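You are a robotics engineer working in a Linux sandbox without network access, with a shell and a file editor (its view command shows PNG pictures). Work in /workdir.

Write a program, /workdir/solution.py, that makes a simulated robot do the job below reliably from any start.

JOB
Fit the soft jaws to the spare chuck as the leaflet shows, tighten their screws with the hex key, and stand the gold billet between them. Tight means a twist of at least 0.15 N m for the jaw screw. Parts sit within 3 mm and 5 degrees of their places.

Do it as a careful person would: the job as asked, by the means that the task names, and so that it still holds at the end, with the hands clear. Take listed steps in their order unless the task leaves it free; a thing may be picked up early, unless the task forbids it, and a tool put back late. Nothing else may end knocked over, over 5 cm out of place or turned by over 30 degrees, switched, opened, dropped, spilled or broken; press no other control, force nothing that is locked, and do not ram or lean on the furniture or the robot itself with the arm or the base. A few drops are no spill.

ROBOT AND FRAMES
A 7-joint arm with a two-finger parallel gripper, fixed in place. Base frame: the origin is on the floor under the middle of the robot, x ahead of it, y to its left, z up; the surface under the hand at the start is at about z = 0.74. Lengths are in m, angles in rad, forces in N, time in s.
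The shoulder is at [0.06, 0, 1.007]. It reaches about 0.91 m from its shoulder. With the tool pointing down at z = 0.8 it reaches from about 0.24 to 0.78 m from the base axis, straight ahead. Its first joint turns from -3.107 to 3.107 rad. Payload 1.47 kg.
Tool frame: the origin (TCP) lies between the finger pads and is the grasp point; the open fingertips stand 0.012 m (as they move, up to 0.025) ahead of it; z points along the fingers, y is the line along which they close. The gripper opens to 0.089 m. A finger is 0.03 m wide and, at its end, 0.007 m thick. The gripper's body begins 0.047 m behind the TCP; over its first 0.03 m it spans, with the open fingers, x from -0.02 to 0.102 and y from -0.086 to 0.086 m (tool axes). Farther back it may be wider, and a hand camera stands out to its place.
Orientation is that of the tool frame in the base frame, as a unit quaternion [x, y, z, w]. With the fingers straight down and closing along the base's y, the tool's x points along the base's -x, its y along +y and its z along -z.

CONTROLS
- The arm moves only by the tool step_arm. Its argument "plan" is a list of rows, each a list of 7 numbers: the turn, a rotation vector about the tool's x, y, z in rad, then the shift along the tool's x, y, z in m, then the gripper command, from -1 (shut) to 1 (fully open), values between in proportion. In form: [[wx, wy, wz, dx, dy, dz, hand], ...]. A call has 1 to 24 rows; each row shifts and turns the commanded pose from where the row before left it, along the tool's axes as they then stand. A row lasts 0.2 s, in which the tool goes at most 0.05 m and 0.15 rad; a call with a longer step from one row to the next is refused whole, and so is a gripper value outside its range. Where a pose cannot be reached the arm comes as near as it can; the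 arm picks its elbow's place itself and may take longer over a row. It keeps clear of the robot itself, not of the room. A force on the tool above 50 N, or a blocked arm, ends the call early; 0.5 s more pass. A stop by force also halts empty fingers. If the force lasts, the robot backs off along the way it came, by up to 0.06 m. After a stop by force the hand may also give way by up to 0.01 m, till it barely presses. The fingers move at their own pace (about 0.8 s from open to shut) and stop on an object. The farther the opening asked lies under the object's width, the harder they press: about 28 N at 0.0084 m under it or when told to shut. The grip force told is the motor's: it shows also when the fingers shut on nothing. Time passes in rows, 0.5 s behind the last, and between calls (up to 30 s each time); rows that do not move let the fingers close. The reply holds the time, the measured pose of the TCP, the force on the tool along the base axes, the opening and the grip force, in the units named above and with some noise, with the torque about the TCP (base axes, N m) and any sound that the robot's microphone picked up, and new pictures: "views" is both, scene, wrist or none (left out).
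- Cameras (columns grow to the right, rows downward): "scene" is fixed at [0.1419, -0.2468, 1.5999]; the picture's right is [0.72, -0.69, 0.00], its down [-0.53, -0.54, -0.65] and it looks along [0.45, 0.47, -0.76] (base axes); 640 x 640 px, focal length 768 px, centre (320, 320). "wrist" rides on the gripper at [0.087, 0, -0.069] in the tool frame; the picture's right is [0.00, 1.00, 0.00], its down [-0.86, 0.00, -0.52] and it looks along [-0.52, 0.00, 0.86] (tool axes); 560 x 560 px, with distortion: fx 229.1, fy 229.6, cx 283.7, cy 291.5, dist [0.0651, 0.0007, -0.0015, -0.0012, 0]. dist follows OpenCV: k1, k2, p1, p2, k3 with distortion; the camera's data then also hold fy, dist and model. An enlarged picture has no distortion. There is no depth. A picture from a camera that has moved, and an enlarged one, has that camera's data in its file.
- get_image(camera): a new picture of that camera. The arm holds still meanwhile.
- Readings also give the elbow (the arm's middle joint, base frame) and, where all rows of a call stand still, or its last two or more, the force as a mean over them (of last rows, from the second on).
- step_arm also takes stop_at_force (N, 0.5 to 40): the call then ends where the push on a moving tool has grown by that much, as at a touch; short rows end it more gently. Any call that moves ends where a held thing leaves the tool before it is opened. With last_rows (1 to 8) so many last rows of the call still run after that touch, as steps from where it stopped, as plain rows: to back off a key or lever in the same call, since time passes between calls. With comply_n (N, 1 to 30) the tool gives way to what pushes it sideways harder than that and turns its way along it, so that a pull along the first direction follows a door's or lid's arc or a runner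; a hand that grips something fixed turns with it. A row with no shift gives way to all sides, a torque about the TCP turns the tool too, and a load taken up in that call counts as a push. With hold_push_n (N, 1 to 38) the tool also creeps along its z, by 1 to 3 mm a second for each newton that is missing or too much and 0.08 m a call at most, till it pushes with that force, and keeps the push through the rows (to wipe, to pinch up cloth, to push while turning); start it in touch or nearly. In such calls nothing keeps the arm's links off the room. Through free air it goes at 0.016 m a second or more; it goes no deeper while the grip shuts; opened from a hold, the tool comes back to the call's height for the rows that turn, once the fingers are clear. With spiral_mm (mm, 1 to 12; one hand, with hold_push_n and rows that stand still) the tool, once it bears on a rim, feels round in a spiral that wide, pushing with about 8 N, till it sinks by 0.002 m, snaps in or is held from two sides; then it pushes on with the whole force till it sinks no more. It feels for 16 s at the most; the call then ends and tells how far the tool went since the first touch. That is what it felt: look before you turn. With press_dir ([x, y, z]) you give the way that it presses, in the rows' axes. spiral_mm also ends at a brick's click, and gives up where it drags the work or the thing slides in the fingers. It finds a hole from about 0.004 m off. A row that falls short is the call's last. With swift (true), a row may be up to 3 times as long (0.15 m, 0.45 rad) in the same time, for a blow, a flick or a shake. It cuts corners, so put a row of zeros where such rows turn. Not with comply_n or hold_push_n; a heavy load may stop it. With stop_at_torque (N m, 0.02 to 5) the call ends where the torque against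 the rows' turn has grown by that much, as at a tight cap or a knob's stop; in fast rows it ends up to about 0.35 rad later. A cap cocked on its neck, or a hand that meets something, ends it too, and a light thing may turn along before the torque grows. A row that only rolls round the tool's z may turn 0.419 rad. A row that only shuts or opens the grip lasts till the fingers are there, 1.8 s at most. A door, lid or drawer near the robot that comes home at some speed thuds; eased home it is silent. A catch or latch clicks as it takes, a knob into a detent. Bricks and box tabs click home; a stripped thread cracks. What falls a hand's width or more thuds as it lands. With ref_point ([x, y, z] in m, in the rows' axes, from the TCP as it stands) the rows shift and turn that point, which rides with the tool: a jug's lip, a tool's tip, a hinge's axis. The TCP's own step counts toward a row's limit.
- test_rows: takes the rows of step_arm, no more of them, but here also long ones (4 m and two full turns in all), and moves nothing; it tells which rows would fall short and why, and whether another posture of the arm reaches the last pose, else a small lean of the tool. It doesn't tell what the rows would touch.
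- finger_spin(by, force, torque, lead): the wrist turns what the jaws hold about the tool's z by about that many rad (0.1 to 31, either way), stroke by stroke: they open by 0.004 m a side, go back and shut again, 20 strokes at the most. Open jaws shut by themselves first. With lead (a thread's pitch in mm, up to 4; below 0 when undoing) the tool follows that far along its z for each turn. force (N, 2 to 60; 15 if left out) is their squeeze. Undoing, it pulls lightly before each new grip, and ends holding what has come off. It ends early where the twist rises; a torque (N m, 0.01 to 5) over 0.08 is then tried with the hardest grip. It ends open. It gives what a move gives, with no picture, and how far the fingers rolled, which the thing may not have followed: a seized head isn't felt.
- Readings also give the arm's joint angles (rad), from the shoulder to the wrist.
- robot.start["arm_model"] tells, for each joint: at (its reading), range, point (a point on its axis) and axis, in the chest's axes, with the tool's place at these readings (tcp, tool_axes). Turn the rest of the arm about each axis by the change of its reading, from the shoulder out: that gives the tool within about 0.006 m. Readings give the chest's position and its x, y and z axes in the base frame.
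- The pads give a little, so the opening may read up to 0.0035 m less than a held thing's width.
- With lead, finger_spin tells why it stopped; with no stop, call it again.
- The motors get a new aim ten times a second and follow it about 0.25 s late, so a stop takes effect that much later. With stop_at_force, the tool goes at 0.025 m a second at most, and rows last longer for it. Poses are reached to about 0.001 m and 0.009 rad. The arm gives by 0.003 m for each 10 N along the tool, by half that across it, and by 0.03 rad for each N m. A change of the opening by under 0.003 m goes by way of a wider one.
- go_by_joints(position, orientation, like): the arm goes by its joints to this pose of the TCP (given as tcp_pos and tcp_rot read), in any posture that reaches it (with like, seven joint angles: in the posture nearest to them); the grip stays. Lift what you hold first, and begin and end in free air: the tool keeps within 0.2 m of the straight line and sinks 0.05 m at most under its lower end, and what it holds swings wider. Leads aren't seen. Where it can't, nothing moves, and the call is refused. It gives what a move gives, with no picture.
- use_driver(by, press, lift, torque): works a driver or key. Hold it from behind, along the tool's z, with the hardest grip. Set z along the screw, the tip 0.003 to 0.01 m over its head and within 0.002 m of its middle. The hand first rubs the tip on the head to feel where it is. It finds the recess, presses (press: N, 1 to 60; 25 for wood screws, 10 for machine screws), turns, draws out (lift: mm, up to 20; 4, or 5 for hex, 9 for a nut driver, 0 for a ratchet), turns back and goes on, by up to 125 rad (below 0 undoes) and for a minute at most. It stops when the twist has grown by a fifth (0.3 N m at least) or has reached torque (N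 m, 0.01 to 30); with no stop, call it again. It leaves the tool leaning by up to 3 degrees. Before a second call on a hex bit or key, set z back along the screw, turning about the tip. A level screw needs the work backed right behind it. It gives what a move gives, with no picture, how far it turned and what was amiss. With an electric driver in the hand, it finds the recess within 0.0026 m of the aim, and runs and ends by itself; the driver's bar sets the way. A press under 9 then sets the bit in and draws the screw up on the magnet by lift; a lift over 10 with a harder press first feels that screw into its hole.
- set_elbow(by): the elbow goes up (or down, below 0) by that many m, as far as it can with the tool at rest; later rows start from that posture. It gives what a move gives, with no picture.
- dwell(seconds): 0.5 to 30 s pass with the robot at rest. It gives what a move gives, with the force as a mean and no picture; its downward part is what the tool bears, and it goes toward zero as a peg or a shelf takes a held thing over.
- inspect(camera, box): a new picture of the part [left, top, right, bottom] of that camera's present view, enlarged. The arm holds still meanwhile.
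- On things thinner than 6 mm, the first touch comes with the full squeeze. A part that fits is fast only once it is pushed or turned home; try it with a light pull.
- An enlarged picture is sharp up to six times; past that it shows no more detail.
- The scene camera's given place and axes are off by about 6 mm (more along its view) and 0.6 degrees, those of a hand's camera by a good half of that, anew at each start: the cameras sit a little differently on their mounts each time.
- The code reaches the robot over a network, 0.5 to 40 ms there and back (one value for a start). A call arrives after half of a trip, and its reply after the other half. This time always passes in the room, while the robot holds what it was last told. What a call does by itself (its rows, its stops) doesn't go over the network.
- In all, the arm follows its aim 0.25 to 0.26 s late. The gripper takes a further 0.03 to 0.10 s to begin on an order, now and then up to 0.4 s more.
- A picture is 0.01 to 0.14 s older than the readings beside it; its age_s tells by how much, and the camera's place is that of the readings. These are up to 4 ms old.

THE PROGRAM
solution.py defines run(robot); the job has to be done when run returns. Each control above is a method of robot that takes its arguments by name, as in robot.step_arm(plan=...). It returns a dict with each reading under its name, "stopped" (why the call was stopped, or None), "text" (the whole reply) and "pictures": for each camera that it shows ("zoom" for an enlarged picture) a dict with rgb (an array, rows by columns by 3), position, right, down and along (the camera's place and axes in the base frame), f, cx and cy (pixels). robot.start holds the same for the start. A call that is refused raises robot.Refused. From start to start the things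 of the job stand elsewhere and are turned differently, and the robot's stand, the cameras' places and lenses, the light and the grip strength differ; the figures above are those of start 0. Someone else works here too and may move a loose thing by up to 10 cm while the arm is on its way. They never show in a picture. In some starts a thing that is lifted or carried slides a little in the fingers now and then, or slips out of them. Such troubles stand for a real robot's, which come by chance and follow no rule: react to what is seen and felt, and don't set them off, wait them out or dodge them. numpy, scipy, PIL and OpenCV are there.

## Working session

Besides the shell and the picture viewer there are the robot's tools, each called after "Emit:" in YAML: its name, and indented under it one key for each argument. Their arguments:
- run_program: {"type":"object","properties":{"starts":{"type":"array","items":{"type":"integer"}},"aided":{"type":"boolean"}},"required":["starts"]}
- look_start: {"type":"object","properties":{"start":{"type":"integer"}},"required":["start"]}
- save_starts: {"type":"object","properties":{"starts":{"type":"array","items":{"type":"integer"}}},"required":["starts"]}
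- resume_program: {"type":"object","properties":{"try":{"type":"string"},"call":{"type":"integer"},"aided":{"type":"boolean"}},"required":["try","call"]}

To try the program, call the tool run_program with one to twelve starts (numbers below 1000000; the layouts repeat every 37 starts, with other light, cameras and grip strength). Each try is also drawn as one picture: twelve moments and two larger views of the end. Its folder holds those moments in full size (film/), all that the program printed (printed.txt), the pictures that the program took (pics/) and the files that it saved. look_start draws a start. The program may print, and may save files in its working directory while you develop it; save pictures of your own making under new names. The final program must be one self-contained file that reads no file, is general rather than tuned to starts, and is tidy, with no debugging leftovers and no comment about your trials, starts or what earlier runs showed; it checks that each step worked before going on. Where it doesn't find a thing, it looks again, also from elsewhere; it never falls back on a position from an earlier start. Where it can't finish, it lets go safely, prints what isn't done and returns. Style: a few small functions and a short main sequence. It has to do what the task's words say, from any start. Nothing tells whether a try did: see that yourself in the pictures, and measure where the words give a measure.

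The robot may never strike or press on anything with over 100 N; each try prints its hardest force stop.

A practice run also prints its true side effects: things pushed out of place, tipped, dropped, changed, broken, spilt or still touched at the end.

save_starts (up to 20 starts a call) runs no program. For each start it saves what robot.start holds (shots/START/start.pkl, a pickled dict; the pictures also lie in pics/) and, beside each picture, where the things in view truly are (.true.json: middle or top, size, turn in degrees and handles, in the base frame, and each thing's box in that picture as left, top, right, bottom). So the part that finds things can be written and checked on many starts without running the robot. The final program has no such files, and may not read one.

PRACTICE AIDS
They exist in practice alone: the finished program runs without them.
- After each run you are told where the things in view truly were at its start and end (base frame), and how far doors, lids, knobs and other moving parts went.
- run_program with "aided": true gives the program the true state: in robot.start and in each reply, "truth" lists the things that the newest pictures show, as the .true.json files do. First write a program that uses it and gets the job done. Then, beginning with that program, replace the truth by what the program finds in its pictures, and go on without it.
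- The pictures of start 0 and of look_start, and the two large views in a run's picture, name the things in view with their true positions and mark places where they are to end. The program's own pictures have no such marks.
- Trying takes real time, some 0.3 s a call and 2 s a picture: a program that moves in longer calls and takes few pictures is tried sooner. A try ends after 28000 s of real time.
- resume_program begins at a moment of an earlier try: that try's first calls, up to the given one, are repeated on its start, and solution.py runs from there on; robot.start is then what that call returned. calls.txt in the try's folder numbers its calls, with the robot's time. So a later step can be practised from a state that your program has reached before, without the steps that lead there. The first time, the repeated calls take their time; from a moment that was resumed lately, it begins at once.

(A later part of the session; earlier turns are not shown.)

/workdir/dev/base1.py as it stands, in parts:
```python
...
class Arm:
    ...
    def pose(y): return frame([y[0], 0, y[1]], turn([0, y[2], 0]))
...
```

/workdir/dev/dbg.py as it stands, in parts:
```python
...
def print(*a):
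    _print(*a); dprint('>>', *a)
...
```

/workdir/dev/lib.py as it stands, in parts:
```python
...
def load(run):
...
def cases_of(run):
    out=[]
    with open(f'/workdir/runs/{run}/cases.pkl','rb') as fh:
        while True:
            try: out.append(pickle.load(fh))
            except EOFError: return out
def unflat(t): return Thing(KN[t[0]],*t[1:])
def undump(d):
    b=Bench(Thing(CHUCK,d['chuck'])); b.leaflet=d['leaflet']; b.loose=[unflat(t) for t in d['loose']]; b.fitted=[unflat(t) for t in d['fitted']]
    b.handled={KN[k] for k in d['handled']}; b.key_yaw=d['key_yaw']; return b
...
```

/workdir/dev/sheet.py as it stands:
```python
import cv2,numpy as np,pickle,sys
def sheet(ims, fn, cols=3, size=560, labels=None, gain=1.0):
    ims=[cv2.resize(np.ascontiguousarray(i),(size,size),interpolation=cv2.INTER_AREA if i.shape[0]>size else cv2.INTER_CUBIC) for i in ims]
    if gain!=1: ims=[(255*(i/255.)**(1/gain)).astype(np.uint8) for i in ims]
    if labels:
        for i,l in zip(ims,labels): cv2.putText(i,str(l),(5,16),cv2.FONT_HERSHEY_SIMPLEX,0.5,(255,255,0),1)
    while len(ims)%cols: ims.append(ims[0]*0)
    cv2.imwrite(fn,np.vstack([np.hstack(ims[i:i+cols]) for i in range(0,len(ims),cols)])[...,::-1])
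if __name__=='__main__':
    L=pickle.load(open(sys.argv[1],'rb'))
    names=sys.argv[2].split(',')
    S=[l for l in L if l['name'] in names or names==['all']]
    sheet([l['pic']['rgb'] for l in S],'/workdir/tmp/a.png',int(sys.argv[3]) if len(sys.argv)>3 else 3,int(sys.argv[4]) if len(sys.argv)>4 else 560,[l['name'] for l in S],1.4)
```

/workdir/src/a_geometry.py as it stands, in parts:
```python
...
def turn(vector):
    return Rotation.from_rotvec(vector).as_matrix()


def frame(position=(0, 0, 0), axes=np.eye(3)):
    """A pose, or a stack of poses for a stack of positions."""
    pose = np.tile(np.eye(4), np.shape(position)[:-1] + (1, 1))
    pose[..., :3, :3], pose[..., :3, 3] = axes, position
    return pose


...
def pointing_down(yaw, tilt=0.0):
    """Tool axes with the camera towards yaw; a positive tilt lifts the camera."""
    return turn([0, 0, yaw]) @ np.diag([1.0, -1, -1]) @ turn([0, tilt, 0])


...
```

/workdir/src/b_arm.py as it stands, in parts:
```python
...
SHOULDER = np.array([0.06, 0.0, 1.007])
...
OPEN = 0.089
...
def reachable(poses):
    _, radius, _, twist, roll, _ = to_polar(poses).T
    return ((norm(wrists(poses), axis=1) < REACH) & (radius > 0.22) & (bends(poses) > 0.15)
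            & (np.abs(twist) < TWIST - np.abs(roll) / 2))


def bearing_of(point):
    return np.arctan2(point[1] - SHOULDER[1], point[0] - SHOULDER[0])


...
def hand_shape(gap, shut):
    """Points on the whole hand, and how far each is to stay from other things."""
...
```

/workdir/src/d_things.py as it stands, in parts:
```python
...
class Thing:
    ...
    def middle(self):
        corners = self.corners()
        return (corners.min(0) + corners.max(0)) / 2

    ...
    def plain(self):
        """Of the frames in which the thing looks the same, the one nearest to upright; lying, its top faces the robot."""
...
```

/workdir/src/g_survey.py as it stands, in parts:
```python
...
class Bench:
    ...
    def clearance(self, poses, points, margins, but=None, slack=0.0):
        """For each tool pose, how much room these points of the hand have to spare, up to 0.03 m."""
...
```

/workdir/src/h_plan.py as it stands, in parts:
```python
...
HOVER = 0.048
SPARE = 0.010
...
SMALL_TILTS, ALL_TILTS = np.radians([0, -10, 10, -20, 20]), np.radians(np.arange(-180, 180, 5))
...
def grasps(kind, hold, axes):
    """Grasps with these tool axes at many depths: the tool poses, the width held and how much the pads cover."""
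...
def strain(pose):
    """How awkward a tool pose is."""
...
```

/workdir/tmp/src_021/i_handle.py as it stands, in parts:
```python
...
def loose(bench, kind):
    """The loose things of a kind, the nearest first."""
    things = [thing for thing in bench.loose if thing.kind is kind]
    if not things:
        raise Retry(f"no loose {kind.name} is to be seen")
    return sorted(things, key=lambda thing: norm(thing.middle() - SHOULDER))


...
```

```bash
cd /workdir; for s in 3 4; do echo == $s; dev/lg2 030_start$s 0 9999 150; done
```

```text
== 3
62 t106 grip gap 13.1/13 tilt 0
64 INJECT screw 4 8 [-38 -63 103]
91 t162 ex screw [-31 -114 -59] up [-1 0 0] -> [-1 0 0.07] [0.74 0.33] err [1.5 -0.9 0.2 0 ]
104 t186 ex screw [-63 -108 -59] up [-1 0 0] -> [-1 0 0.07] [0.63 0.57] err [1.2 -0.2 0.2 0 ]
>> there is no way to take the screw
>> there is no way to take the screw
>> there is no way to take the screw
>> there is no way to take the screw
>> there is no way to take the screw
RESULT screw:FAIL(105c 530s)
198 t409 grip gap 43.7/44 tilt 0
200 INJECT billet 8 13 [19 -29 105]
227 t462 ex billet [34 -59 30] up [0 0 1] -> [0 0 1] [0.96 0.92] err [-0.1 0.1 -0.1 0 ]
248 t486 grip gap 43.1/44 tilt 0
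RESULT billet:ok(49c 88s)
250 INJECT billet 3 4 [-0 -0 120]
277 t536 ex billet [4 -7 22] up [-1 0 0] -> [-0.73 -0.56 -0.39] [0.97 0.98] err [-0.1 0.3 -0.1 0 ]
298 t566 grip gap 43.2/44 tilt 7
338 t608 grip gap 43.3/44 tilt 0
RESULT billet:ok(89c 161s)
363 t636 grip gap 17.3/18 tilt 0
365 INJECT hex key 4 15 [80 -165 123]
391 t695 ex hex key [171 -237 -57] up [0 1 0] -> [0.06 1 -0.02] [0.91 0.83] err [-1 -2.3 2.7 -0.7]
>> there is no way to take the hex key
>> there is no way to take the hex key
>> there is no way to take the hex key
>> there is no way to take the hex key
>> there is no way to take the hex key
RESULT hex key:FAIL(87c 450s)
== 4
58 t110 grip gap 29.9/30 tilt 0
60 INJECT soft jaw 7 10 [52 0 89]
86 t182 ex soft jaw [35 40 15] up [0 0 1] -> [0 0 1] [0.8 0.73] err [-0.8 0.4 -0 -0.5]
106 t210 grip gap 30.1/30 tilt 0
RESULT soft jaw:ok(47c 266s)
108 INJECT soft jaw 4 6 [52 -0 100]
138 t286 ex soft jaw [64 -346 -51] up [0 -1 0] -> [0.01 -1 0 ] [0.57 0.37] err [20.7 -352.4 -71.4 89.6]
152 t316 ex soft jaw [52 11 33] up [-1 0 0] -> [-0 -0.03 1 ] [0.76 0.62] err [-0.3 0.2 -0.7 -0.1]
163 t338 grip gap 29.8/30 tilt 1
RESULT soft jaw:ok(56c 316s)
197 t372 grip gap 12.9/13 tilt 0
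199 INJECT screw 2 7 [-67 -15 88]
226 t430 ex screw [-101 -40 -59] up [-1 0 0] -> [-1 0 0.07] [0.43 0.7 ] err [2.2 -1.4 -6.7 0 ]
240 t457 ex screw [-66 -105 -59] up [-1 0 0] -> [-0.98 -0.19 -0.05] [0.83 0.35] err [63.8 13.5 -16.2 0 ]
254 t483 ex screw [-101 -46 -46] up [-1 0 0] -> [-0.83 0.35 0.44] [0.69 0.81] err [-0.4 0.2 0.7 0 ]
260 t508 see screw moved [1 0.7] 0.1 share 0.46 err [0.6 0.8 0.7 0 ]
270 t518 grip gap 12.6/13 tilt 6
308 t566 grip gap 12.7/13 tilt 61
345 t606 grip gap 12.7/13 tilt 0
RESULT screw:ok(147c 300s)
347 INJECT screw 0 7 [-119 -58 60]
374 t665 ex screw [-126 -29 -59] up [-1 0 0] -> [-1 0 0.07] [0.84 0.97] err [-0.7 0.1 0.3 0 ]
>> the fingers met something on the way to the screw
410 t757 ex screw [-128 -28 -59] up [-1 0 0] -> [-1 0 0.07] [0.74 0.95] err [-0.4 0.4 0.3 0 ]
>> the fingers met something on the way to the screw
445 t843 ex screw [-132 -26 -59] up [-1 0 0] -> [-1 0 0.07] [0.83 0.95] err [-0.6 0.3 0.3 0 ]
>> the fingers met something on the way to the screw
482 t934 ex screw [-127 -28 -59] up [-1 0 0] -> [-1 0 0.07] [0.85 0.96] err [-0.5 0.1 0.3 0 ]
>> the fingers met something on the way to the screw
520 t1026 ex screw [-128 -28 -59] up [-1 0 0] -> [-1 0 0.07] [0.85 0.95] err [-0.4 0.1 0.3 0 ]
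>> there is no way to take the screw
RESULT screw:FAIL(173c 660s)
```

```bash
cd /workdir; for s in 5 6 7; do echo == $s; dev/lg2 030_start$s 0 9999 130; done
```

```text
== 5
50 t102 grip gap 17.6/18 tilt 0
53 t=110.0 {'heard': 'thud, thud'} p [0.1495, -0.6147, 0.9574] gap 0.0235
53 INJECT hex key 22 37 [84 -98 145]
81 t166 ex hex key [55 -89 9] up [0 1 0] -> [0 1 0] [0.63 0.97] err [-1.6 -0.1 -0 0.2]
97 t203 grip gap 6.9/7 tilt 30
116 t236 spiral [0.1 -2.4 -1.1] F [-0.7, 0.6, 1.0]
120 t240 see hex key moved [0.5 -1.3] 13.5 share 0.13 err [19 -0.5 -25.1 13.5]
>> the hex key is not where it should be
153 t304 ex hex key [-3 -119 -26] up [-1 0 0] -> [0 1 0] [0.47 0.05] err [222.7 122.3 -80.1 -73.2]
157 t=319.2 {'heard': 'thud'} p [-0.2007, -0.6149, 0.9073] gap 0.0167
167 t333 ex hex key [123 -350 -2] up [0 0 1] -> [0 1 0] [0.13 0.31] err [-33 -15.2 -0.1 -86 ]
183 t363 ex hex key [56 107 -57] up [0 1 0] -> [0.02 1 -0 ] [0.55 0.36] err None
196 t392 ex hex key [-30 -107 -57] up [0 1 0] -> [-1 0 0] [0.52 -0 ] err None
239 t493 ex hex key [69 -383 -57] up [0 1 0] -> [-0.01 1 0.04] [0.73 0.79] err [2.4 -0.4 -0.1 -0.1]
244 t514 see hex key moved [-3.4 -0.5] 0.5 share 0.56 err [-0.9 -1.4 -0.1 0.5]
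251 t522 grip gap 6.9/7 tilt 28
272 t564 spiral [-2.5 -0.9 30.9] F [0.7, -0.5, 6.3]
273 t581 spiral [-7.6 -1.2 28.3] F [-0.4, -0.4, 8.0]
>> the hex key did not go into its place
301 t628 spiral [2.3 1.5 32.2] F [-0.8, -0.4, 8.4]
302 t636 spiral [-0.2 2.4 13.5] F [-0.6, 0.6, -0.6]
>> there is no place to put the hex key down
>> there is no place to put the hex key down
>> there is no place to put the hex key down
RESULT hex key:FAIL(250c 778s)
304 t=639.1 {'heard': 'thud'} p [-0.0803, -0.6516, 0.8685] gap 0.0883
335 t685 grip gap 43.7/44 tilt 0
337 INJECT billet 2 9 [65 -98 69]
367 t743 ex billet [89 -138 -36] up [0 0 1] -> [0 0 1] [0.94 0.94] err [0.3 -0.3 -0.1 0 ]
379 t761 grip gap 44.1/44 tilt 0
RESULT billet:ok(43c 91s)
381 INJECT billet 8 11 [0 0 121]
409 t816 ex billet [-25 -0 30] up [0 0 1] -> [-0.79 0.27 0.55] [0.98 0.95] err [0.7 -0.8 -0.5 0 ]
430 t846 grip gap 43.1/44 tilt 12
460 t880 grip gap 44.2/44 tilt 0
RESULT billet:ok(80c 146s)
493 t911 grip gap 13.0/13 tilt 0
495 INJECT screw 6 10 [-32 -1 107]
524 t973 ex screw [-129 -54 -59] up [-1 0 0] -> [-1 0 0.07] [0.91 0.93] err [0.6 -0.7 0.3 0 ]
>> the fingers met something on the way to the screw
562 t1053 ex screw [-129 -54 -59] up [-1 0 0] -> [-1 0 0.07] [0.92 0.92] err [0.4 -0.7 0.3 0 ]
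>> the fingers met something on the way to the screw
600 t1138 ex screw [-128 -54 -59] up [-1 0 0] -> [-1 0 0.07] [0.91 0.93] err [0.3 -0.6 0.3 0 ]
>> the fingers met something on the way to the screw
636 t1216 ex screw [-129 -54 -59] up [-1 0 0] -> [-1 0 0.07] [0.91 0.93] err [0.5 -0.6 0.3 0 ]
>> the fingers met something on the way to the screw
679 t1298 ex screw [-128 -54 -59] up [-1 0 0] -> [-1 0 0.07] [0.91 0.91] err [0.4 -0.6 0.3 0 ]
690 t1326 grip gap 12.7/13 tilt 1
727 t1374 grip gap 12.6/13 tilt 26
765 t1418 grip gap 12.9/13 tilt 0
RESULT screw:ok(271c 668s)
771 t1424 see screw rack moved [-0.3 -0.9] 0.0 share 0.56 err [-0 -1.2 -0.1 -0.4]
776 t1428 see screw rack moved [-1.3 -2.4] 0.5 share 0.57 err [-0.2 -1.4 -0.1 -0.4]
== 6
56 t109 grip gap 29.9/30 tilt 0
58 t=112.9 {'heard': 'thud'} p [0.5745, 0.0122, 0.8938] gap 0.0357
58 INJECT soft jaw 3 11 [-5 97 88]
87 t181 ex soft jaw [-8 178 -51] up [0 0 1] -> [0 0 1] [0.98 0.86] err [0.8 0 -0.1 0.5]
101 t208 grip gap 30.0/30 tilt 0
RESULT soft jaw:ok(44c 266s)
103 INJECT soft jaw 9 11 [-26 -45 89]
128 t273 ex soft jaw [125 -258 -51] up [0 0 -1] -> [0 0 -1] [0.99 0.99] err [-0 -0.1 -0.1 0.4]
>> there is no way to take the soft jaw
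>> there is no way to take the soft jaw
>> there is no way to take the soft jaw
>> there is no way to take the soft jaw
>> there is no way to take the soft jaw
RESULT soft jaw:FAIL(89c 682s)
224 t542 grip gap 11.8/12 tilt 0
226 INJECT key 10 15 [46 27 86]
258 t606 ex key [5 52 6] up [0 1 0] -> [0 1 0] [0.98 1 ] err [0.4 0.1 0 -0.7]
>> there is no way to take the key
>> there is no way to take the key
>> there is no way to take the key
>> there is no way to take the key
>> there is no way to take the key
RESULT key:FAIL(97c 398s)
== 7
56 t107 grip gap 17.7/18 tilt 0
59 t=119.5 {'heard': 'thud, thud, thud'} p [0.2676, -0.5785, 0.9745] gap 0.0234
59 INJECT hex key 42 46 [40 0 173]
87 t184 ex hex key [81 259 -57] up [0 1 0] -> [0 1 0] [0.8 0.85] err [-0.1 -0 -0.3 0.3]
>> there is no way to take the hex key
>> there is no way to take the hex key
>> there is no way to take the hex key
>> there is no way to take the hex key
>> there is no way to take the hex key
RESULT hex key:FAIL(92c 481s)
186 t401 grip gap 44.2/44 tilt 0
188 INJECT billet 1 9 [33 -162 59]
219 t460 ex billet [20 -164 -44] up [-1 0 0] -> [-1 0 0] [0.95 0.96] err [-0.1 -0.1 -0.3 0 ]
229 t482 grip gap 43.4/44 tilt 25
269 t522 grip gap 44.1/44 tilt 0
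RESULT billet:ok(82c 141s)
271 INJECT billet 1 11 [17 -181 91]
299 t580 ex billet [14 -180 -36] up [0 0 1] -> [0 0 1] [0.94 0.94] err [-0.3 0.4 -0.3 0 ]
309 t596 grip gap 43.7/44 tilt 0
RESULT billet:ok(39c 99s)
347 t631 grip gap 12.7/13 tilt 0
349 INJECT screw 3 10 [-83 -84 81]
378 t692 ex screw [-80 -75 -46] up [-1 0 0] -> [-0.92 0.33 -0.21] [0.7 0.71] err [0 -0.4 -1.6 0 ]
>> there is no way to take the screw
413 t780 ex screw [-80 -76 -46] up [-1 0 0] -> [-0.77 0.63 0.09] [0.73 0.55] err [0.7 -0.8 -4.3 0 ]
>> there is no way to take the screw
446 t862 ex screw [-79 -75 -46] up [-1 0 0] -> [-0.45 0.87 -0.22] [0.71 0.73] err [0 -0.3 -2.2 0 ]
>> there is no way to take the screw
>> there is no way to take the screw
>> there is no way to take the screw
RESULT screw:FAIL(132c 609s)
```

```bash
cd /workdir; for s in 8 9 10; do echo == $s; dev/lg2 030_start$s 0 9999 120 | head -48; done
```

```text
== 8
53 t101 grip gap 12.6/13 tilt 0
55 t=104.9 {'heard': 'thud'} p [0.3034, -0.5169, 0.9217] gap 0.0186
55 INJECT screw 3 8 [-58 -19 92]
83 t161 ex screw [-177 133 -59] up [-1 0 0] -> [-1 0 0.07] [0.77 0.97] err [-0.1 -0.6 0.1 0 ]
95 t186 grip gap 12.8/13 tilt 1
120 t222 grip gap 12.8/13 tilt 26
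153 t262 grip gap 12.9/13 tilt 0
RESULT screw:ok(99c 247s)
155 INJECT screw 2 8 [-77 -43 81]
188 t327 ex screw [-146 -68 -59] up [-1 0 0] -> [-1 0 0.07] [0.53 0.58] err [-4.2 -7.1 0.1 0 ]
203 t354 ex screw [-15 -65 21] up [-1 0 0] -> [-1 0 0.07] [0.71 -0.23] err [87 -107.1 58.2 0 ]
217 t378 ex screw [-154 -51 -39] up [0 0 1] -> [-1 0 0.07] [0.53 0.68] err [2.1 0.2 0.1 0 ]
>> there is no way to take the screw
251 t471 ex screw [-146 -68 -59] up [-1 0 0] -> [-1 0 0.07] [0.55 0.55] err [-3.8 -7 0.1 0 ]
266 t498 ex screw [-15 -65 21] up [-1 0 0] -> [-1 0 0.07] [0.7 -0.23] err [87 -107.1 58.2 0 ]
280 t522 ex screw [-148 -55 -39] up [0 0 1] -> [-1 0 0.07] [0.5 0.66] err [2.1 0.6 0.1 0 ]
294 t548 ex screw [-145 -110 -39] up [0 0 1] -> [-0.37 0.31 -0.88] [0.86 0.09] err [-4 0.6 25.1 0 ]
336 t643 ex screw [-153 -63 -59] up [-1 0 0] -> [-1 0 0.07] [0.72 0.77] err [0.2 0.3 0.1 0 ]
357 t675 grip gap 13.0/13 tilt 4
391 t716 grip gap 12.7/13 tilt 26
429 t759 grip gap 12.6/13 tilt 0
RESULT screw:ok(275c 771s)
462 t793 grip gap 17.6/18 tilt 0
464 INJECT hex key 4 40 [33 -328 102]
495 t862 ex hex key [8 -338 -26] up [-1 0 0] -> [-0.98 -0.21 -0.03] [0.75 0.49] err [0 -0.6 -0.2 1.6]
500 t877 see hex key moved [-2.9 -0.7] 0.3 share 0.59 err [-2.9 -1 -0.2 1.9]
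516 t891 grip gap 18.1/18 tilt 48
560 t944 grip gap 17.6/18 tilt 0
RESULT hex key:ok(97c 192s)
564 t947 see key holder moved [-1.4 -0.4] 0.2 share 0.27 err [-36.9 5.1 -0.3 -89.4]
569 t951 see key holder moved [-0.9 -1.2] 0.9 share 0.31 err [-35.1 6.3 -0.3 -89.6]
574 t957 see key holder moved [1.6 1.6] 2.8 share 0.31 err [-5 -37.2 -0.3 89.9]
579 t961 see key holder moved [1.2 0.1] 0.7 share 0.26 err [-5.2 -37.1 -0.3 -89.7]
== 9
49 t102 grip gap 30.0/30 tilt 0
51 INJECT soft jaw 10 11 [52 0 89]
81 t177 ex soft jaw [68 -339 -51] up [0 -1 0] -> [0.09 0.99 0.12] [0.32 0.69] err [35.7 -317.7 -73.6 25.6]
93 t204 ex soft jaw [43 3 29] up [0 0 1] -> [0 0 1] [0.76 0.8 ] err [-0.2 -0.2 -0.2 0.2]
103 t226 grip gap 30.0/30 tilt 0
RESULT soft jaw:ok(53c 304s)
105 INJECT soft jaw 0 4 [50 2 90]
132 t295 ex soft jaw [36 -54 15] up [0 1 0] -> [0 1 0] [0.82 0.76] err [-0.1 0.6 -0.5 0.2]
140 t321 grip gap 30.3/30 tilt 0
141 t=324.1 the held thing left the tool p [0.6247, 0.1611, 0.8823] gap 0.0001
>> the soft jaw did not come up
142 t=324.8 the held thing left the tool p [0.6246, 0.1611, 0.882] gap 0.0001
170 t394 ex soft jaw [135 -179 -51] up [0 -1 0] -> [0 -1 0] [0.86 0.95] err [0.4 0 -0.6 0.6]
183 t429 grip gap 30.0/30 tilt 0
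208 t470 grip gap 67.2/67 tilt 5
232 t498 grip gap 67.6/67 tilt 0
233 t=500.4 the held thing left the tool p [0.5673, -0.0251, 0.81] gap 0.0
>> the soft jaw did not come up
262 t568 ex soft jaw [-24 -247 -51] up [0 0 1] -> [0 0 1] [0.94 0.95] err [-0.7 -0.1 -0.3 -0 ]
273 t591 grip gap 30.1/30 tilt 10
RESULT soft jaw:ok(169c 825s)
296 t613 grip gap 13.1/13 tilt 0
298 INJECT screw 7 10 [-20 35 115]
327 t673 ex screw [-16 -65 21] up [-1 0 0] -> [-1 0 0.07] [0.84 -0.2 ] err [43.6 -46 14.3 0 ]
343 t700 ex screw [14 -257 -39] up [0 0 1] -> [-0.9 -0.39 0.2 ] [0.62 0.49] err [170 -14.4 -7.1 0 ]
362 t731 ex screw [-266 -310 -59] up [-1 0 0] -> [-0.44 -0.02 0.9 ] [0 0] err [-43.9 -82.4 -6.3 0 ]
381 t761 ex screw [-239 -304 -39] up [0 0 1] -> [-0.28 -0.51 0.81] [0 0] err [-56.9 11.4 -7.6 0 ]
399 t=788.7 {'out of reach, approached as far as the arm can': 'row 2 (row 2: the arm is stretched; short by 0.005 m and
399 SHORT [0.01 0 -0.01] 3 polar [1.24 0.68 1.07 -1.24 -0.33 -0.11]
424 t859 ex screw [14 -257 -39] up [0 0 1] -> [-0.98 0.19 0.05] [0.6 0.49] err [169.5 -14.9 -3.6 0 ]
438 t885 ex screw [-131 -236 -59] up [-1 0 0] -> [-0.62 0.73 -0.28] [0.67 0.76] err [27.7 18.9 -4 0 ]
>> there is no way to take the screw
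468 t971 ex screw [-15 -66 21] up [-1 0 0] -> [-0.64 0.26 -0.73] [0.52 0.61] err [15.1 -35.7 34.6 0 ]
483 t997 ex screw [14 -258 -39] up [0 0 1] -> [-0.95 -0.28 0.15] [0.61 0.48] err [169.7 -15.2 -5.7 0 ]
496 t1020 ex screw [-31 48 21] up [-1 0 0] -> [0.23 0.03 0.97] [0.41 0.42] err [19.6 66.1 16.5 0 ]
510 t1044 ex screw [-57 -15 21] up [-1 0 0] -> [-0.71 0.47 -0.52] [0.77 0.74] err [0.6 -1.1 2.7 0 ]
>> there is no way to take the screw
542 t1129 ex screw [-16 -65 21] up [-1 0 0] -> [-1 0 0.07] [0.85 -0.21] err [43.8 -46.3 14.3 0 ]
558 t1156 ex screw [14 -257 -39] up [0 0 1] -> [-0.91 -0.4 -0.15] [0.54 0.5 ] err [170 -15.8 -10.7 0 ]
575 t1186 ex screw [-233 -298 -39] up [0 0 1] -> [-0.5 -0.18 0.85] [0 0] err [-52.6 11.8 -7 0 ]
594 t1217 ex screw [-260 -304 -59] up [-1 0 0] -> [-0.2 0.36 0.91] [0 0] err [-38.9 -87.6 -6.1 0 ]
612 t=1245.2 {'out of reach, approached as far as the arm can': 'row 3 (row 3: the arm is stretched; short by 0.011 m an
612 SHORT [0.01 -0 -0.01] 3 polar [1.24 0.68 1.08 -1.24 -0.33 -0.12]
635 t1312 ex screw [40 -0 34] up [0 0 1] -> [-0.83 0.51 0.24] [0 -0.21] err [154.2 -34.3 -62.4 0 ]
649 t1338 ex screw [-125 -234 -59] up [-1 0 0] -> [-0.84 0.52 -0.13] [0.69 0.71] err [27 21.7 0.5 0 ]
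654 t1356 see screw moved [2.1 -7.3] 1.7 share 0.36 err [28.5 14.4 0.5 0 ]
>> the screw is not where it should be
684 t1410 ex screw [-16 -66 21] up [-1 0 0] -> [-0.68 -0.03 -0.73] [0.68 0.35] err [47.2 -48.6 30.8 0 ]
== 10
53 t103 grip gap 12.8/13 tilt 0
55 INJECT screw 6 10 [-33 4 107]
82 t161 ex screw [-143 -158 -59] up [-1 0 0] -> [-0.95 0.32 0.06] [0.54 0.47] err [24.4 -30.1 -4.2 0 ]
96 t187 ex screw [-16 -65 21] up [-1 0 0] -> [-1 0 0.07] [0.09 0.42] err [15.3 -47.5 14.5 0 ]
110 t212 ex screw [-48 -18 7] up [-1 0 0] ->
124 t238 ex screw [-48 -17 21] up [-1 0 0] -> [-1 0 0.07] [-0.16 0.6 ] err [-1.8 8.8 14.5 0 ]
166 t337 ex screw [-48 -18 7] up [-1 0 0] ->
180 t364 ex screw [-127 -117 -59] up [-1 0 0] -> [-0.82 0.56 -0.13] [0.64 0.25] err [21.5 -21.8 -12.9 0 ]
194 t391 ex screw [-140 -169 -59] up [-1 0 0] -> [-0.49 0.87 0.06] [0.57 0.46] err [23.6 -34.3 -6 0 ]
209 t418 ex screw [32 168 -59] up [-1 0 0] -> [-0.93 0.37 -0.01] [0.77 0.4 ] err [76.2 183.2 -41.7 0 ]
>> no loose screw is to be seen
240 t483 ex screw [-120 -86 -59] up [-1 0 0] -> [-0.98 -0.19 -0.04] [0.72 0.32] err [23.7 -25 1.3 0 ]
258 t513 ex screw [-141 -161 -59] up [-1 0 0] -> [-0.98 -0.17 0.07] [0.6 0.42] err [23.8 -32.7 -5.3 0 ]
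272 t538 ex screw [-15 -65 21] up [-1 0 0] -> [-1 0 0.07] [0.12 0.44] err [15.4 -47.2 14.5 0 ]
286 t562 ex screw [-48 -18 7] up [-1 0 0] ->
331 t664 ex screw [40 0 34] up [0 0 1] -> [0 0 1] [-0.11 -0.11] err [89.1 22.3 28.7 0 ]
345 t689 ex screw [-46 -19 7] up [-1 0 0] ->
359 t716 ex screw [-141 -161 -59] up [-1 0 0] -> [-1 0 0.07] [0.47 0.41] err [20.9 -39.9 -21.6 0 ]
373 t742 ex screw [-120 -86 -59] up [-1 0 0] -> [-0.7 -0.71 0 ] [0.73 0.32] err [23.7 -24.4 2.1 0 ]
387 t768 ex screw [-131 -128 -59] up [-1 0 0] -> [-0.98 -0.06 -0.17] [0.63 0.3 ] err [19.9 -29.3 -12.9 0 ]
>> no loose screw is to be seen
418 t833 ex screw [-121 -88 -59] up [-1 0 0] -> [-0.97 -0.22 -0 ] [0.72 0.33] err [23.4 -26 2 0 ]
437 t865 ex screw [-142 -153 -59] up [-1 0 0] -> [-0.85 0.53 0.04] [0.64 0.42] err [24.2 -32.7 -6.3 0 ]
452 t892 ex screw [-15 -65 21] up [-1 0 0] -> [-1 0 0.07] [0.12 0.42] err [15.2 -47.4 14.5 0 ]
466 t917 ex screw [-48 -17 7] up [-1 0 0] ->
508 t1018 ex screw [-47 -18 7] up [-1 0 0] ->
522 t1044 ex screw [-121 -88 -59] up [-1 0 0] -> [-0.72 0.68 0.11] [0.71 0.37] err [23.3 -27.2 3.4 0 ]
538 t1072 ex screw [31 169 -59] up [-1 0 0] -> [-0.92 -0.39 -0.01] [0.7 0.37] err [76.4 183.2 -41.7 0 ]
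552 t1098 ex screw [-139 -163 -59] up [-1 0 0] -> [-1 0.05 0.07] [0.57 0.41] err [23 -36.9 -5 0 ]
>> no loose screw is to be seen
581 t1162 ex screw [-120 -82 -59] up [-1 0 0] -> [-0.67 0.73 -0.15] [0.64 -0.13] err [23.4 -13.6 -13.4 0 ]
595 t1188 ex screw [-48 -18 7] up [-1 0 0] ->
609 t1213 ex screw [-16 -66 21] up [-1 0 0] -> [-1 0 0.07] [0.34 0.31] err [13.7 -43.2 14.5 0 ]
625 t1240 ex screw [-169 -162 -39] up [0 0 1] -> [-0.94 -0.34 -0.07] [0.66 0.31] err [22.9 -32.5 -0.6 0 ]
667 t1338 ex screw [-47 -18 7] up [-1 0 0] ->
681 t1364 ex screw [-130 -132 -59] up [-1 0 0] -> [-0.93 -0.32 -0.16] [0.6 0.4] err [27.1 1.7 -10.6 0 ]
695 t1389 ex screw [-120 -82 -59] up [-1 0 0] -> [-0.96 -0.28 0 ] [0.72 0.31] err [23.5 -24.7 2.6 0 ]
709 t1415 ex screw [-139 -164 -59] up [-1 0 0] -> [-0.46 -0.88 0.13] [0.55 0.48] err [22.7 -38.2 -4.7 0 ]
>> no loose screw is to be seen
741 t1475 ex screw [-121 -88 -59] up [-1 0 0] -> [-1 0 0.07] [0.74 0.28] err [27.6 -13.3 -21.6 0 ]
760 t1505 ex screw [-168 -162 -39] up [0 0 1] -> [-0.41 0.9 -0.13] [0.64 0.28] err [23.3 -34.9 -2 0 ]
774 t1530 ex screw [-49 -19 7] up [-1 0 0] ->
787 t1554 ex screw [-31 48 21] up [-1 0 0] -> [0.48 0.28 0.83] [0.68 0.58] err [6.2 75.1 19.5 0 ]
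793 t1570 see screw moved [2.1 -4.9] 4.3 share 0.17 err [7.6 69.8 19.5 0 ]
>> the screw is not where it should be
RESULT screw:FAIL(738c 1878s)
```

```bash
cd /workdir; cat dev/show.py dev/tex.py dev/tsurvey.py; ls runs/030_start3 runs/030_start3/film
```

```text
from lib import *
# show.py run:n,n,n ...   pictures by call number, with expected (green) and found (magenta) outlines
ims=[]
for a in sys.argv[2:]:
    r,ns=a.split(':'); L=load(r); T={L[t[1]]['n']:t for t in things_of(r)}
    for n in map(int,ns.split(',')):
        l=min(L,key=lambda l:abs(l['n']-n))
        if l['n'] in T:
            what,i,k,p0,sunk,p1,M,P=T[l['n']]; v=View(l['pic'],M)
            im=draw(v,Thing(KN[k],p0,sunk).shapes(),col=(0,255,0)); ims.append(draw(v,Thing(KN[k],p1,sunk).shapes(),im=im))
        else: ims.append(draw(View(l['pic']),[]))
size=int(sys.argv[1]); sheet(ims,'../tmp/a.png',1280//size,size)
from lib import *
# tex.py run[:n,n] ... : redo the examinations of a run offline
NAMES = {KEY: 'brass drive key', JAW: 'soft jaw', SCREW: 'jaw screw', HEX_KEY: 'red-handled hex key', BILLET: 'anodized setting billet'}
MID = {KEY: [0, 0, .009], JAW: [.0063, 0, .015], SCREW: [0, 0, .0215], HEX_KEY: [0, 0, .058], BILLET: [0, 0, .03]}
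ims=[]
for a in sys.argv[1:]:
    r,*ns=a.split(':'); L=load(r); seen=[]
    for c in cases_of(r):
        if c[0]!='examine': continue
        n=L[c[1][-1]]['n']; stray=unflat(c[2]); kind=stray.kind
        if ns and str(n) not in ns[0].split(',') and kind.name[:3] not in ns[0]: continue
        if any(k is kind and norm(p-stray.middle())<0.012 for k,p in seen): continue
        seen.append((kind,stray.middle()))
        b=undump(c[-2]); views=[View(L[i]['pic'],c[-1]) for i in c[1]]; t=time.time()
        th=make_out(b,views,stray)
        if not th: print(r,n,kind.name,'none'); continue
        T=[t for i in c[1] for t in L[i]['truth'] if t['name']==NAMES[kind]]
        p=carry(th.pose,MID[kind]); tt=min(T,key=lambda t:norm(p-t['centre'])) if T else None
        e=(p-tt['centre'])*1000 if T else np.full(3,999); real=T and min(norm(stray.middle()-t['centre']) for t in T)<0.04
        C=contrasts(views,th); ok=C.mean()>0.6
        flag='' if (ok and norm(e)<2.5) or (not ok and not real) else '<<<'
        if flag or ns or (not ok and C.mean()>0.52) or (ok and C.mean()<0.7): print(r[4:],n,kind.name,'real' if real else 'junk',e.round(),f"tilt {np.degrees(np.arccos(th.pose[2,2])):.0f}/{tt and tt['tilt']} ev {evidence(views,th)[0]:.0f} c{C} {time.time()-t:.0f}s",flag,flush=True)
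        if flag or ns: ims+=[draw(v,th.shapes()) for v in views]
if ims: sheet(ims[:20],'../tmp/a.png',5,256)
from lib import *
NAMES={'brass drive key':KEY,'soft jaw':JAW,'jaw screw':SCREW,'red-handled hex key':HEX_KEY,'anodized setting billet':BILLET,'screw rack':RACK,'key holder':HOLDER}
for r in sys.argv[1:]:
    L=load(r); M,F=pickle.load(open(f'../runs/{r}/cal2.pkl','rb'))
    t=time.time()
    views=[View(l['pic'],M) for l in (L[7:10] if 'joints' in L[0] else L[6:9])]
    truth={(t['name'],tuple(t['centre'])):t for l in L for t in l['truth']}.values()
    b=Bench(Thing(CHUCK,F)); b.leaflet=[find_leaflet(b,views)]; line_=r+' '
    for kind,n in STOCK.items():
        f=spot(b,views,kind); T=[t for t in truth if NAMES.get(t['name']) is kind]
        b.loose+=f[:n]
        for i,th in enumerate(f[:n]):
            t_=min(T,key=lambda t:norm(th.middle()-t['centre'])); d=norm(th.middle()-t_['centre'])*1000
            dy=(np.degrees(heading(th.pose))-t_['yaw']+180/kind.turns)%(360/kind.turns)-180/kind.turns if kind.turns else 0
            if d>4 or abs(dy)>11 or (kind.holes and contrasts(views,th).max()<0.56): line_+=f'{kind.name[:7] if not kind.holes else kind.name[-4:]}{i}({d:.1f},{dy:.0f},c{contrasts(views,th).max():.2f}) '
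        if len(f)<n: line_+=f'{kind.name} N={len(f)} '
    pickle.dump((F,b.leaflet,[(th.kind.name,th.pose,th.sunk) for th in b.loose]),open(f'../tmp/layout{int(r.split("start")[1])%37}.pkl','wb'))
    print(line_,f'{time.time()-t:.0f}s',flush=True)
runs/030_start3:
calls.txt
cases.pkl
dbg.txt
film
film.png
log.pkl
pics
printed.txt
solution.py
things.pkl

runs/030_start3/film:
00_0s.png
01_26s.png
02_49s.png
03_101s.png
04_126s.png
05_177s.png
06_289s.png
07_368s.png
08_470s.png
09_581s.png
10_719s.png
11_882s.png
```

```bash
cd /workdir/dev; python3 show.py 320 030_start3:91,104,391 030_start6:128,258 030_start7:87,378 030_start9:510 030_start10:110,124 030_start4:374 030_start5:81
```

```text
(no output)
```

View /workdir/tmp/a.png

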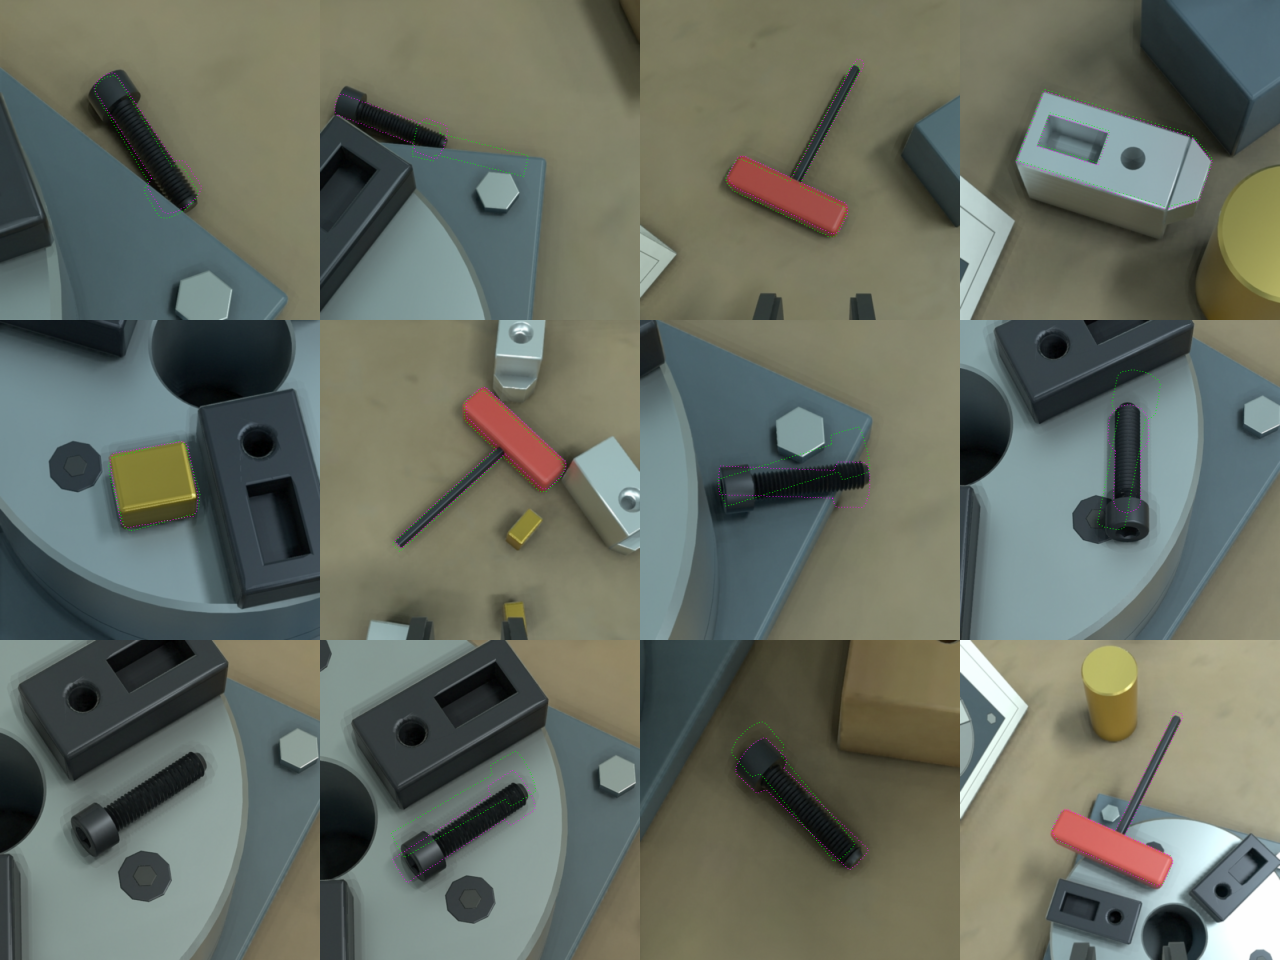

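```bash
cd /workdir/dev; cat > tway.py <<'EOF'
from tplan import *
# tway.py run:n ... : plan for the thing examined at call n
def case(a):
    r,n=a.split(':'); L=load(r)
    c=[c for c in cases_of(r) if c[0]=='examine' and L[c[1][-1]]['n']==int(n)][0]
    b=undump(c[-2]); th=unflat(c[3]).plain(); b.loose.append(th); return b,th
if __name__=='__main__':
  for a in sys.argv[1:]:
    b,th=case(a); kind=th.kind
    print(a,kind.name,'r',norm((th.middle()-SHOULDER)[:2]).round(3),'bearing of z',np.degrees(np.arctan2(th.pose[1,2],th.pose[0,2])-bearing_of(th.middle())).round())
    for *hold,closings in kind.holds:
        for closing in closings:
            out=[]
            for tilt in ALL_TILTS:
                anchor=frame(np.mean(hold,0),turn(closing)@pointing_down(0,tilt))
                if strain(th.pose@anchor)==np.inf: continue
                poses,width,cover=grasps(kind,hold,anchor[:3,:3]); P=th.pose@poses[cover>=0.25]
                r=reachable(P)&reachable(frame([0,0,HOVER])@P); cl=b.clearance(P,*hand_shape(min(width+SPARE,OPEN),width))
                out.append(f'{np.degrees(tilt):.0f}:{"" if r.any() else "R"}{cl.max()*1000:.0f}')
            if out: print('  w',round(width*1000),np.round(closing,1),*out[::2])
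EOF
python3 tway.py 030_start3:391 030_start6:128 030_start6:258 030_start7:87
```

```text
030_start3:391 hex key r 0.769 bearing of z 108.0
  w 80 [0.  0.  1.6] -150:R-5 -140:R-5 -130:R-5 -120:R3 -110:R3 -100:R3 -90:R3 -80:R3 -70:R3 -60:R1 -50:R-3 -40:R-5 -30:R-11
  w 80 [ 0.   0.  -1.6] 30:R-11 40:R-5 50:R-5 60:R1 70:R3 80:R3 90:R3 100:R3 110:R3 120:R3 130:R3 140:R3 150:R-4
  w 7 [0.  0.  1.6] -150:R-5 -140:R-5 -130:R-2 -120:R3 -110:R3 -100:R3 -90:R3 -80:R3 -70:R3 -60:R3 -50:R3 -40:R3 -30:R-8
  w 7 [ 0.   0.  -1.6] 30:R-8 40:R-5 50:R-5 60:R3 70:R3 80:R3 90:R3 100:R3 110:R3 120:R3 130:R3 140:R3 150:R3
030_start6:128 soft jaw r 0.697 bearing of z -65.0
  w 30 [0 0 0] -180:-2 -170:R1 -160:R-16 -150:R-61 -140:R-92 -130:R-95 -120:R-96 120:R-5 130:R-5 140:R-5 150:R-5 160:-5 170:-2
  w 30 [0.  0.  3.1] -180:-5 -170:-5 -160:-2 -150:-2 -140:R-3 -130:R-5 -120:R-5 120:R-96 130:R-95 140:R-92 150:R-61 160:R-16 170:R-5
  w 57 [0.  0.  1.6] -180:-2 -170:-2 -160:R-2 -150:R-2 -140:R-2 -130:R-2 -120:R-5 120:-34 130:-5 140:-5 150:-5 160:-5 170:-2
  w 57 [ 0.   0.  -1.6] -180:-2 -170:-5 -160:-5 -150:-5 -140:-5 -130:-5 -120:-34 120:R-5 130:R-5 140:R-5 150:R-5 160:R-2 170:-2
  w 67 [0.  0.  1.6] -180:-2 -170:-2 -160:R-2 -150:R-2 -140:R-2 -130:R-2 -120:R-5 120:-24 130:-5 140:-5 150:-4 160:-2 170:-2
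  w 67 [ 0.   0.  -1.6] -180:-5 -170:-5 -160:-5 -150:-4 -140:-5 -130:-5 -120:-24 120:R-5 130:R-5 140:R-5 150:R-4 160:R-2 170:-2
030_start6:258 key r 0.54 bearing of z 111.0
  w 22 [0.  0.  1.6] -90:R-115 35:-2 45:-2 55:-2 65:-2 75:-2 85:-2 95:-2 105:-2 115:-2 125:-2 135:-2 145:-2
  w 22 [ 0.   0.  -1.6] -150:-5 -140:-5 -130:-2 -120:-2 -110:-2 -100:-2 -90:-2 -80:-2 -70:-2 -60:-2 -50:-2 -40:-2 -30:-2
  w 18 [1.6 0.  0. ] -180:R-115 -55:R-30 -45:R-2 -35:-2 -25:-2 -15:-2 -5:-2 5:-2 15:-2 25:-2 35:R-2 45:R-2 55:R-2
  w 18 [-1.6  0.   0. ] -180:-2 -170:R-2 -160:R-2 -150:R-2 -140:R-2 -130:R-10 -120:R-49 120:R-5 130:R-3 140:R-2 150:R-2 160:R-2 170:R-2
030_start7:87 hex key r 0.778 bearing of z -92.0
  w 80 [0.  0.  1.6] -150:R-5 -140:R-5 -130:R-5 -120:R-2 -110:R-2 -100:R-2 -90:R-2 -80:R-2 -70:R-2 -60:R-2 -50:R-4 -40:R-40 -30:R-75
  w 80 [ 0.   0.  -1.6] -90:R-115 35:R-58 45:R-22 55:R-2 65:R-2 75:R-2 85:R-2 95:R-2 105:R-2 115:R-2 125:R-2 135:R-2 145:R-2
  w 7 [0.  0.  1.6] -150:R-5 -140:R-5 -130:R-5 -120:R3 -110:R3 -100:R3 -90:R3 -80:R3 -70:R3 -60:R3 -50:R3 -40:R-20 -30:R-56
  w 7 [ 0.   0.  -1.6] -90:R-115 35:R-38 45:R-5 55:R2 65:R3 75:R3 85:R3 95:R3 105:R3 115:R3 125:R3 135:R3 145:R3
```

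```bash
cd /workdir; dev/lg 030_start4 374 450 200; grep -n "stopped" runs/030_start4/calls.txt | head; sed -n 376,386p runs/030_start4/calls.txt | cut -c1-200; echo; dev/lg 030_start8 495 585 200
```

```text
374 t665 examine screw [-126.  -29.  -59.] up [-1.  0.  0.] -> [-1.    0.    0.07] [0.84 0.97] err [-0.7  0.1  0.3  0. ]
382 t696 see screw moved [0.7 0.7] 0.5 share 0.95 err [-0.1  0.7  0.3  0. ]
>> the fingers met something on the way to the screw
410 t757 examine screw [-128.  -28.  -59.] up [-1.  0.  0.] -> [-1.    0.    0.07] [0.74 0.95] err [-0.4  0.4  0.3  0. ]
415 t782 see screw moved [ 1.2 -0.2] 0.4 share 0.88 err [ 0.8 -0.   0.3  0. ]
>> the fingers met something on the way to the screw
442 t=841.0 set_elbow]  {'out of reach, approached as far as the arm can': 'row 1'} p [0.4564, 0.2475, 0.8512] gap 0.0228
445 t843 examine screw [-132.  -26.  -59.] up [-1.  0.  0.] -> [-1.    0.    0.07] [0.83 0.95] err [-0.6  0.3  0.3  0. ]
376 686.8 s step_arm
377 689.0 s step_arm
378 691.1 s step_arm
379 693.4 s step_arm
380 695.1 s step_arm
381 696.1 s dwell
382 696.2 s inspect
383 697.1 s step_arm
384 699.2 s step_arm
385 700.4 s step_arm
386 705.6 s step_arm

495 t862 examine hex key [   8. -338.  -26.] up [-1.  0.  0.] -> [-0.98 -0.21 -0.03] [0.75 0.49] err [ 0.  -0.6 -0.2  1.6]
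500 t877 see hex key moved [-2.9 -0.7] 0.3 share 0.59 err [-2.9 -1.  -0.2  1.9]
516 t891   grip gap 18.1/18 tilt 48 bend 0.3
523 t900 see key holder moved [1.1 0.1] 0.2 share 0.83 err [  0.5  -0.4  -0.3 -89.6]
527 t905   tip [71.8 -0.5 84.9] change [-2.3 -1.5  2.2] pitch -39.3 err [-0.1 -0.2 -0.4  0.1] screws [(767, 47.0), (767, -151.0), (767, -151.0)]
544 t924   lowered [ 0.1 -0.6 -0.1] F [-0.3, 0.8, 1.1]
548 t927 see hex key moved [-0.9  0.5] 0.3 share 0.69 err [ 0.6  0.1 -0.3 -0.8]
555 t938 see hex key moved [ 1.9 -0.3] 0.3 share 0.85 err [ 2.5 -0.2 -0.3 -0.5]
560 t944   grip gap 17.6/18 tilt 0 bend 0.9
RESULT hex key:ok(97c 192s)
564 t947 see key holder moved [-1.4 -0.4] 0.2 share 0.27 err [-36.9   5.1  -0.3 -89.4]
569 t951 see key holder moved [-0.9 -1.2] 0.9 share 0.31 err [-35.1   6.3  -0.3 -89.6]
574 t957 see key holder moved [1.6 1.6] 2.8 share 0.31 err [ -5.  -37.2  -0.3  89.9]
579 t961 see key holder moved [1.2 0.1] 0.7 share 0.26 err [ -5.2 -37.1  -0.3 -89.7]
583 t966   lowered [-3.  -1.7 31.2] F [0.4, 0.6, 1.2]
```

```bash
cd /workdir/dev; python3 - <<'EOF'
from lib import *
L=load('030_start8')
for l in L:
    for t in l['truth']:
        if t['name']=='key holder': print(l['n'],t['centre'],t['yaw'],end=' | ')
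EOF
python3 show.py 320 030_start8:495,500,523,555,564,566,569,574,579,589 030_start4:382; sed -n 556,566p ../runs/030_start8/calls.txt
```

```text
4 [-0.103, -0.558, 0.76] 171.0 | 17 [-0.103, -0.558, 0.76] 171.0 | 20 [-0.103, -0.558, 0.76] 171.0 | 23 [-0.103, -0.558, 0.76] 171.0 | 38 [-0.103, -0.558, 0.76] 171.0 | 41 [-0.103, -0.558, 0.76] 171.0 | 45 [-0.103, -0.558, 0.76] 171.0 | 67 [-0.103, -0.558, 0.76] 171.0 | 70 [-0.103, -0.558, 0.76] 171.0 | 75 [-0.103, -0.558, 0.76] 171.0 | 128 [-0.103, -0.558, 0.76] 171.0 | 140 [-0.103, -0.558, 0.76] 171.0 | 148 [-0.103, -0.558, 0.76] 171.0 | 170 [-0.103, -0.558, 0.76] 171.0 | 173 [-0.103, -0.558, 0.76] 171.0 | 178 [-0.103, -0.558, 0.76] 171.0 | 195 [-0.103, -0.558, 0.76] 171.0 | 210 [-0.103, -0.558, 0.76] 171.0 | 232 [-0.103, -0.558, 0.76] 171.0 | 236 [-0.103, -0.558, 0.76] 171.0 | 241 [-0.103, -0.558, 0.76] 171.0 | 258 [-0.103, -0.558, 0.76] 171.0 | 273 [-0.103, -0.558, 0.76] 171.0 | 287 [-0.103, -0.558, 0.76] 171.0 | 300 [-0.103, -0.558, 0.76] 171.0 | 303 [-0.103, -0.558, 0.76] 171.0 | 329 [-0.103, -0.558, 0.76] 171.0 | 341 [-0.103, -0.558, 0.76] 171.0 | 399 [-0.103, -0.558, 0.76] 171.0 | 413 [-0.103, -0.558, 0.76] 171.0 | 418 [-0.103, -0.558, 0.76] 171.0 | 433 [-0.103, -0.558, 0.76] 171.0 | 445 [-0.103, -0.558, 0.76] 171.0 | 449 [-0.103, -0.558, 0.76] 171.0 | 476 [-0.103, -0.556, 0.76] 171.0 | 479 [-0.103, -0.556, 0.76] 171.0 | 486 [-0.103, -0.556, 0.76] 171.0 | 495 [-0.103, -0.556, 0.76] 171.0 | 500 [-0.103, -0.556, 0.76] 171.0 | 523 [-0.103, -0.556, 0.76] 171.0 | 527 [-0.103, -0.556, 0.76] 171.0 | 548 [-0.103, -0.557, 0.76] 171.0 | 555 [-0.103, -0.557, 0.76] 171.0 | 564 [-0.067, -0.562, 0.76] 171.0 | 566 [-0.067, -0.562, 0.76] 171.0 | 569 [-0.032, -0.57, 0.76] 170.0 | 571 [-0.032, -0.57, 0.76] 170.0 | 574 [-0.025, -0.531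, 0.76] 173.0 | 576 [-0.025, -0.531, 0.76] 173.0 | 579 [-0.019, -0.494, 0.76] 172.0 | 581 [-0.019, -0.494, 0.76] 172.0 | 556 938.7 s step_arm
557 941.1 s step_arm
558 941.8 s step_arm
559 942.5 s step_arm
560 943.7 s step_arm
561 945.0 s step_arm
562 946.2 s step_arm
563 947.2 s dwell
564 947.2 s inspect
565 948.5 s dwell
566 948.5 s inspect
```

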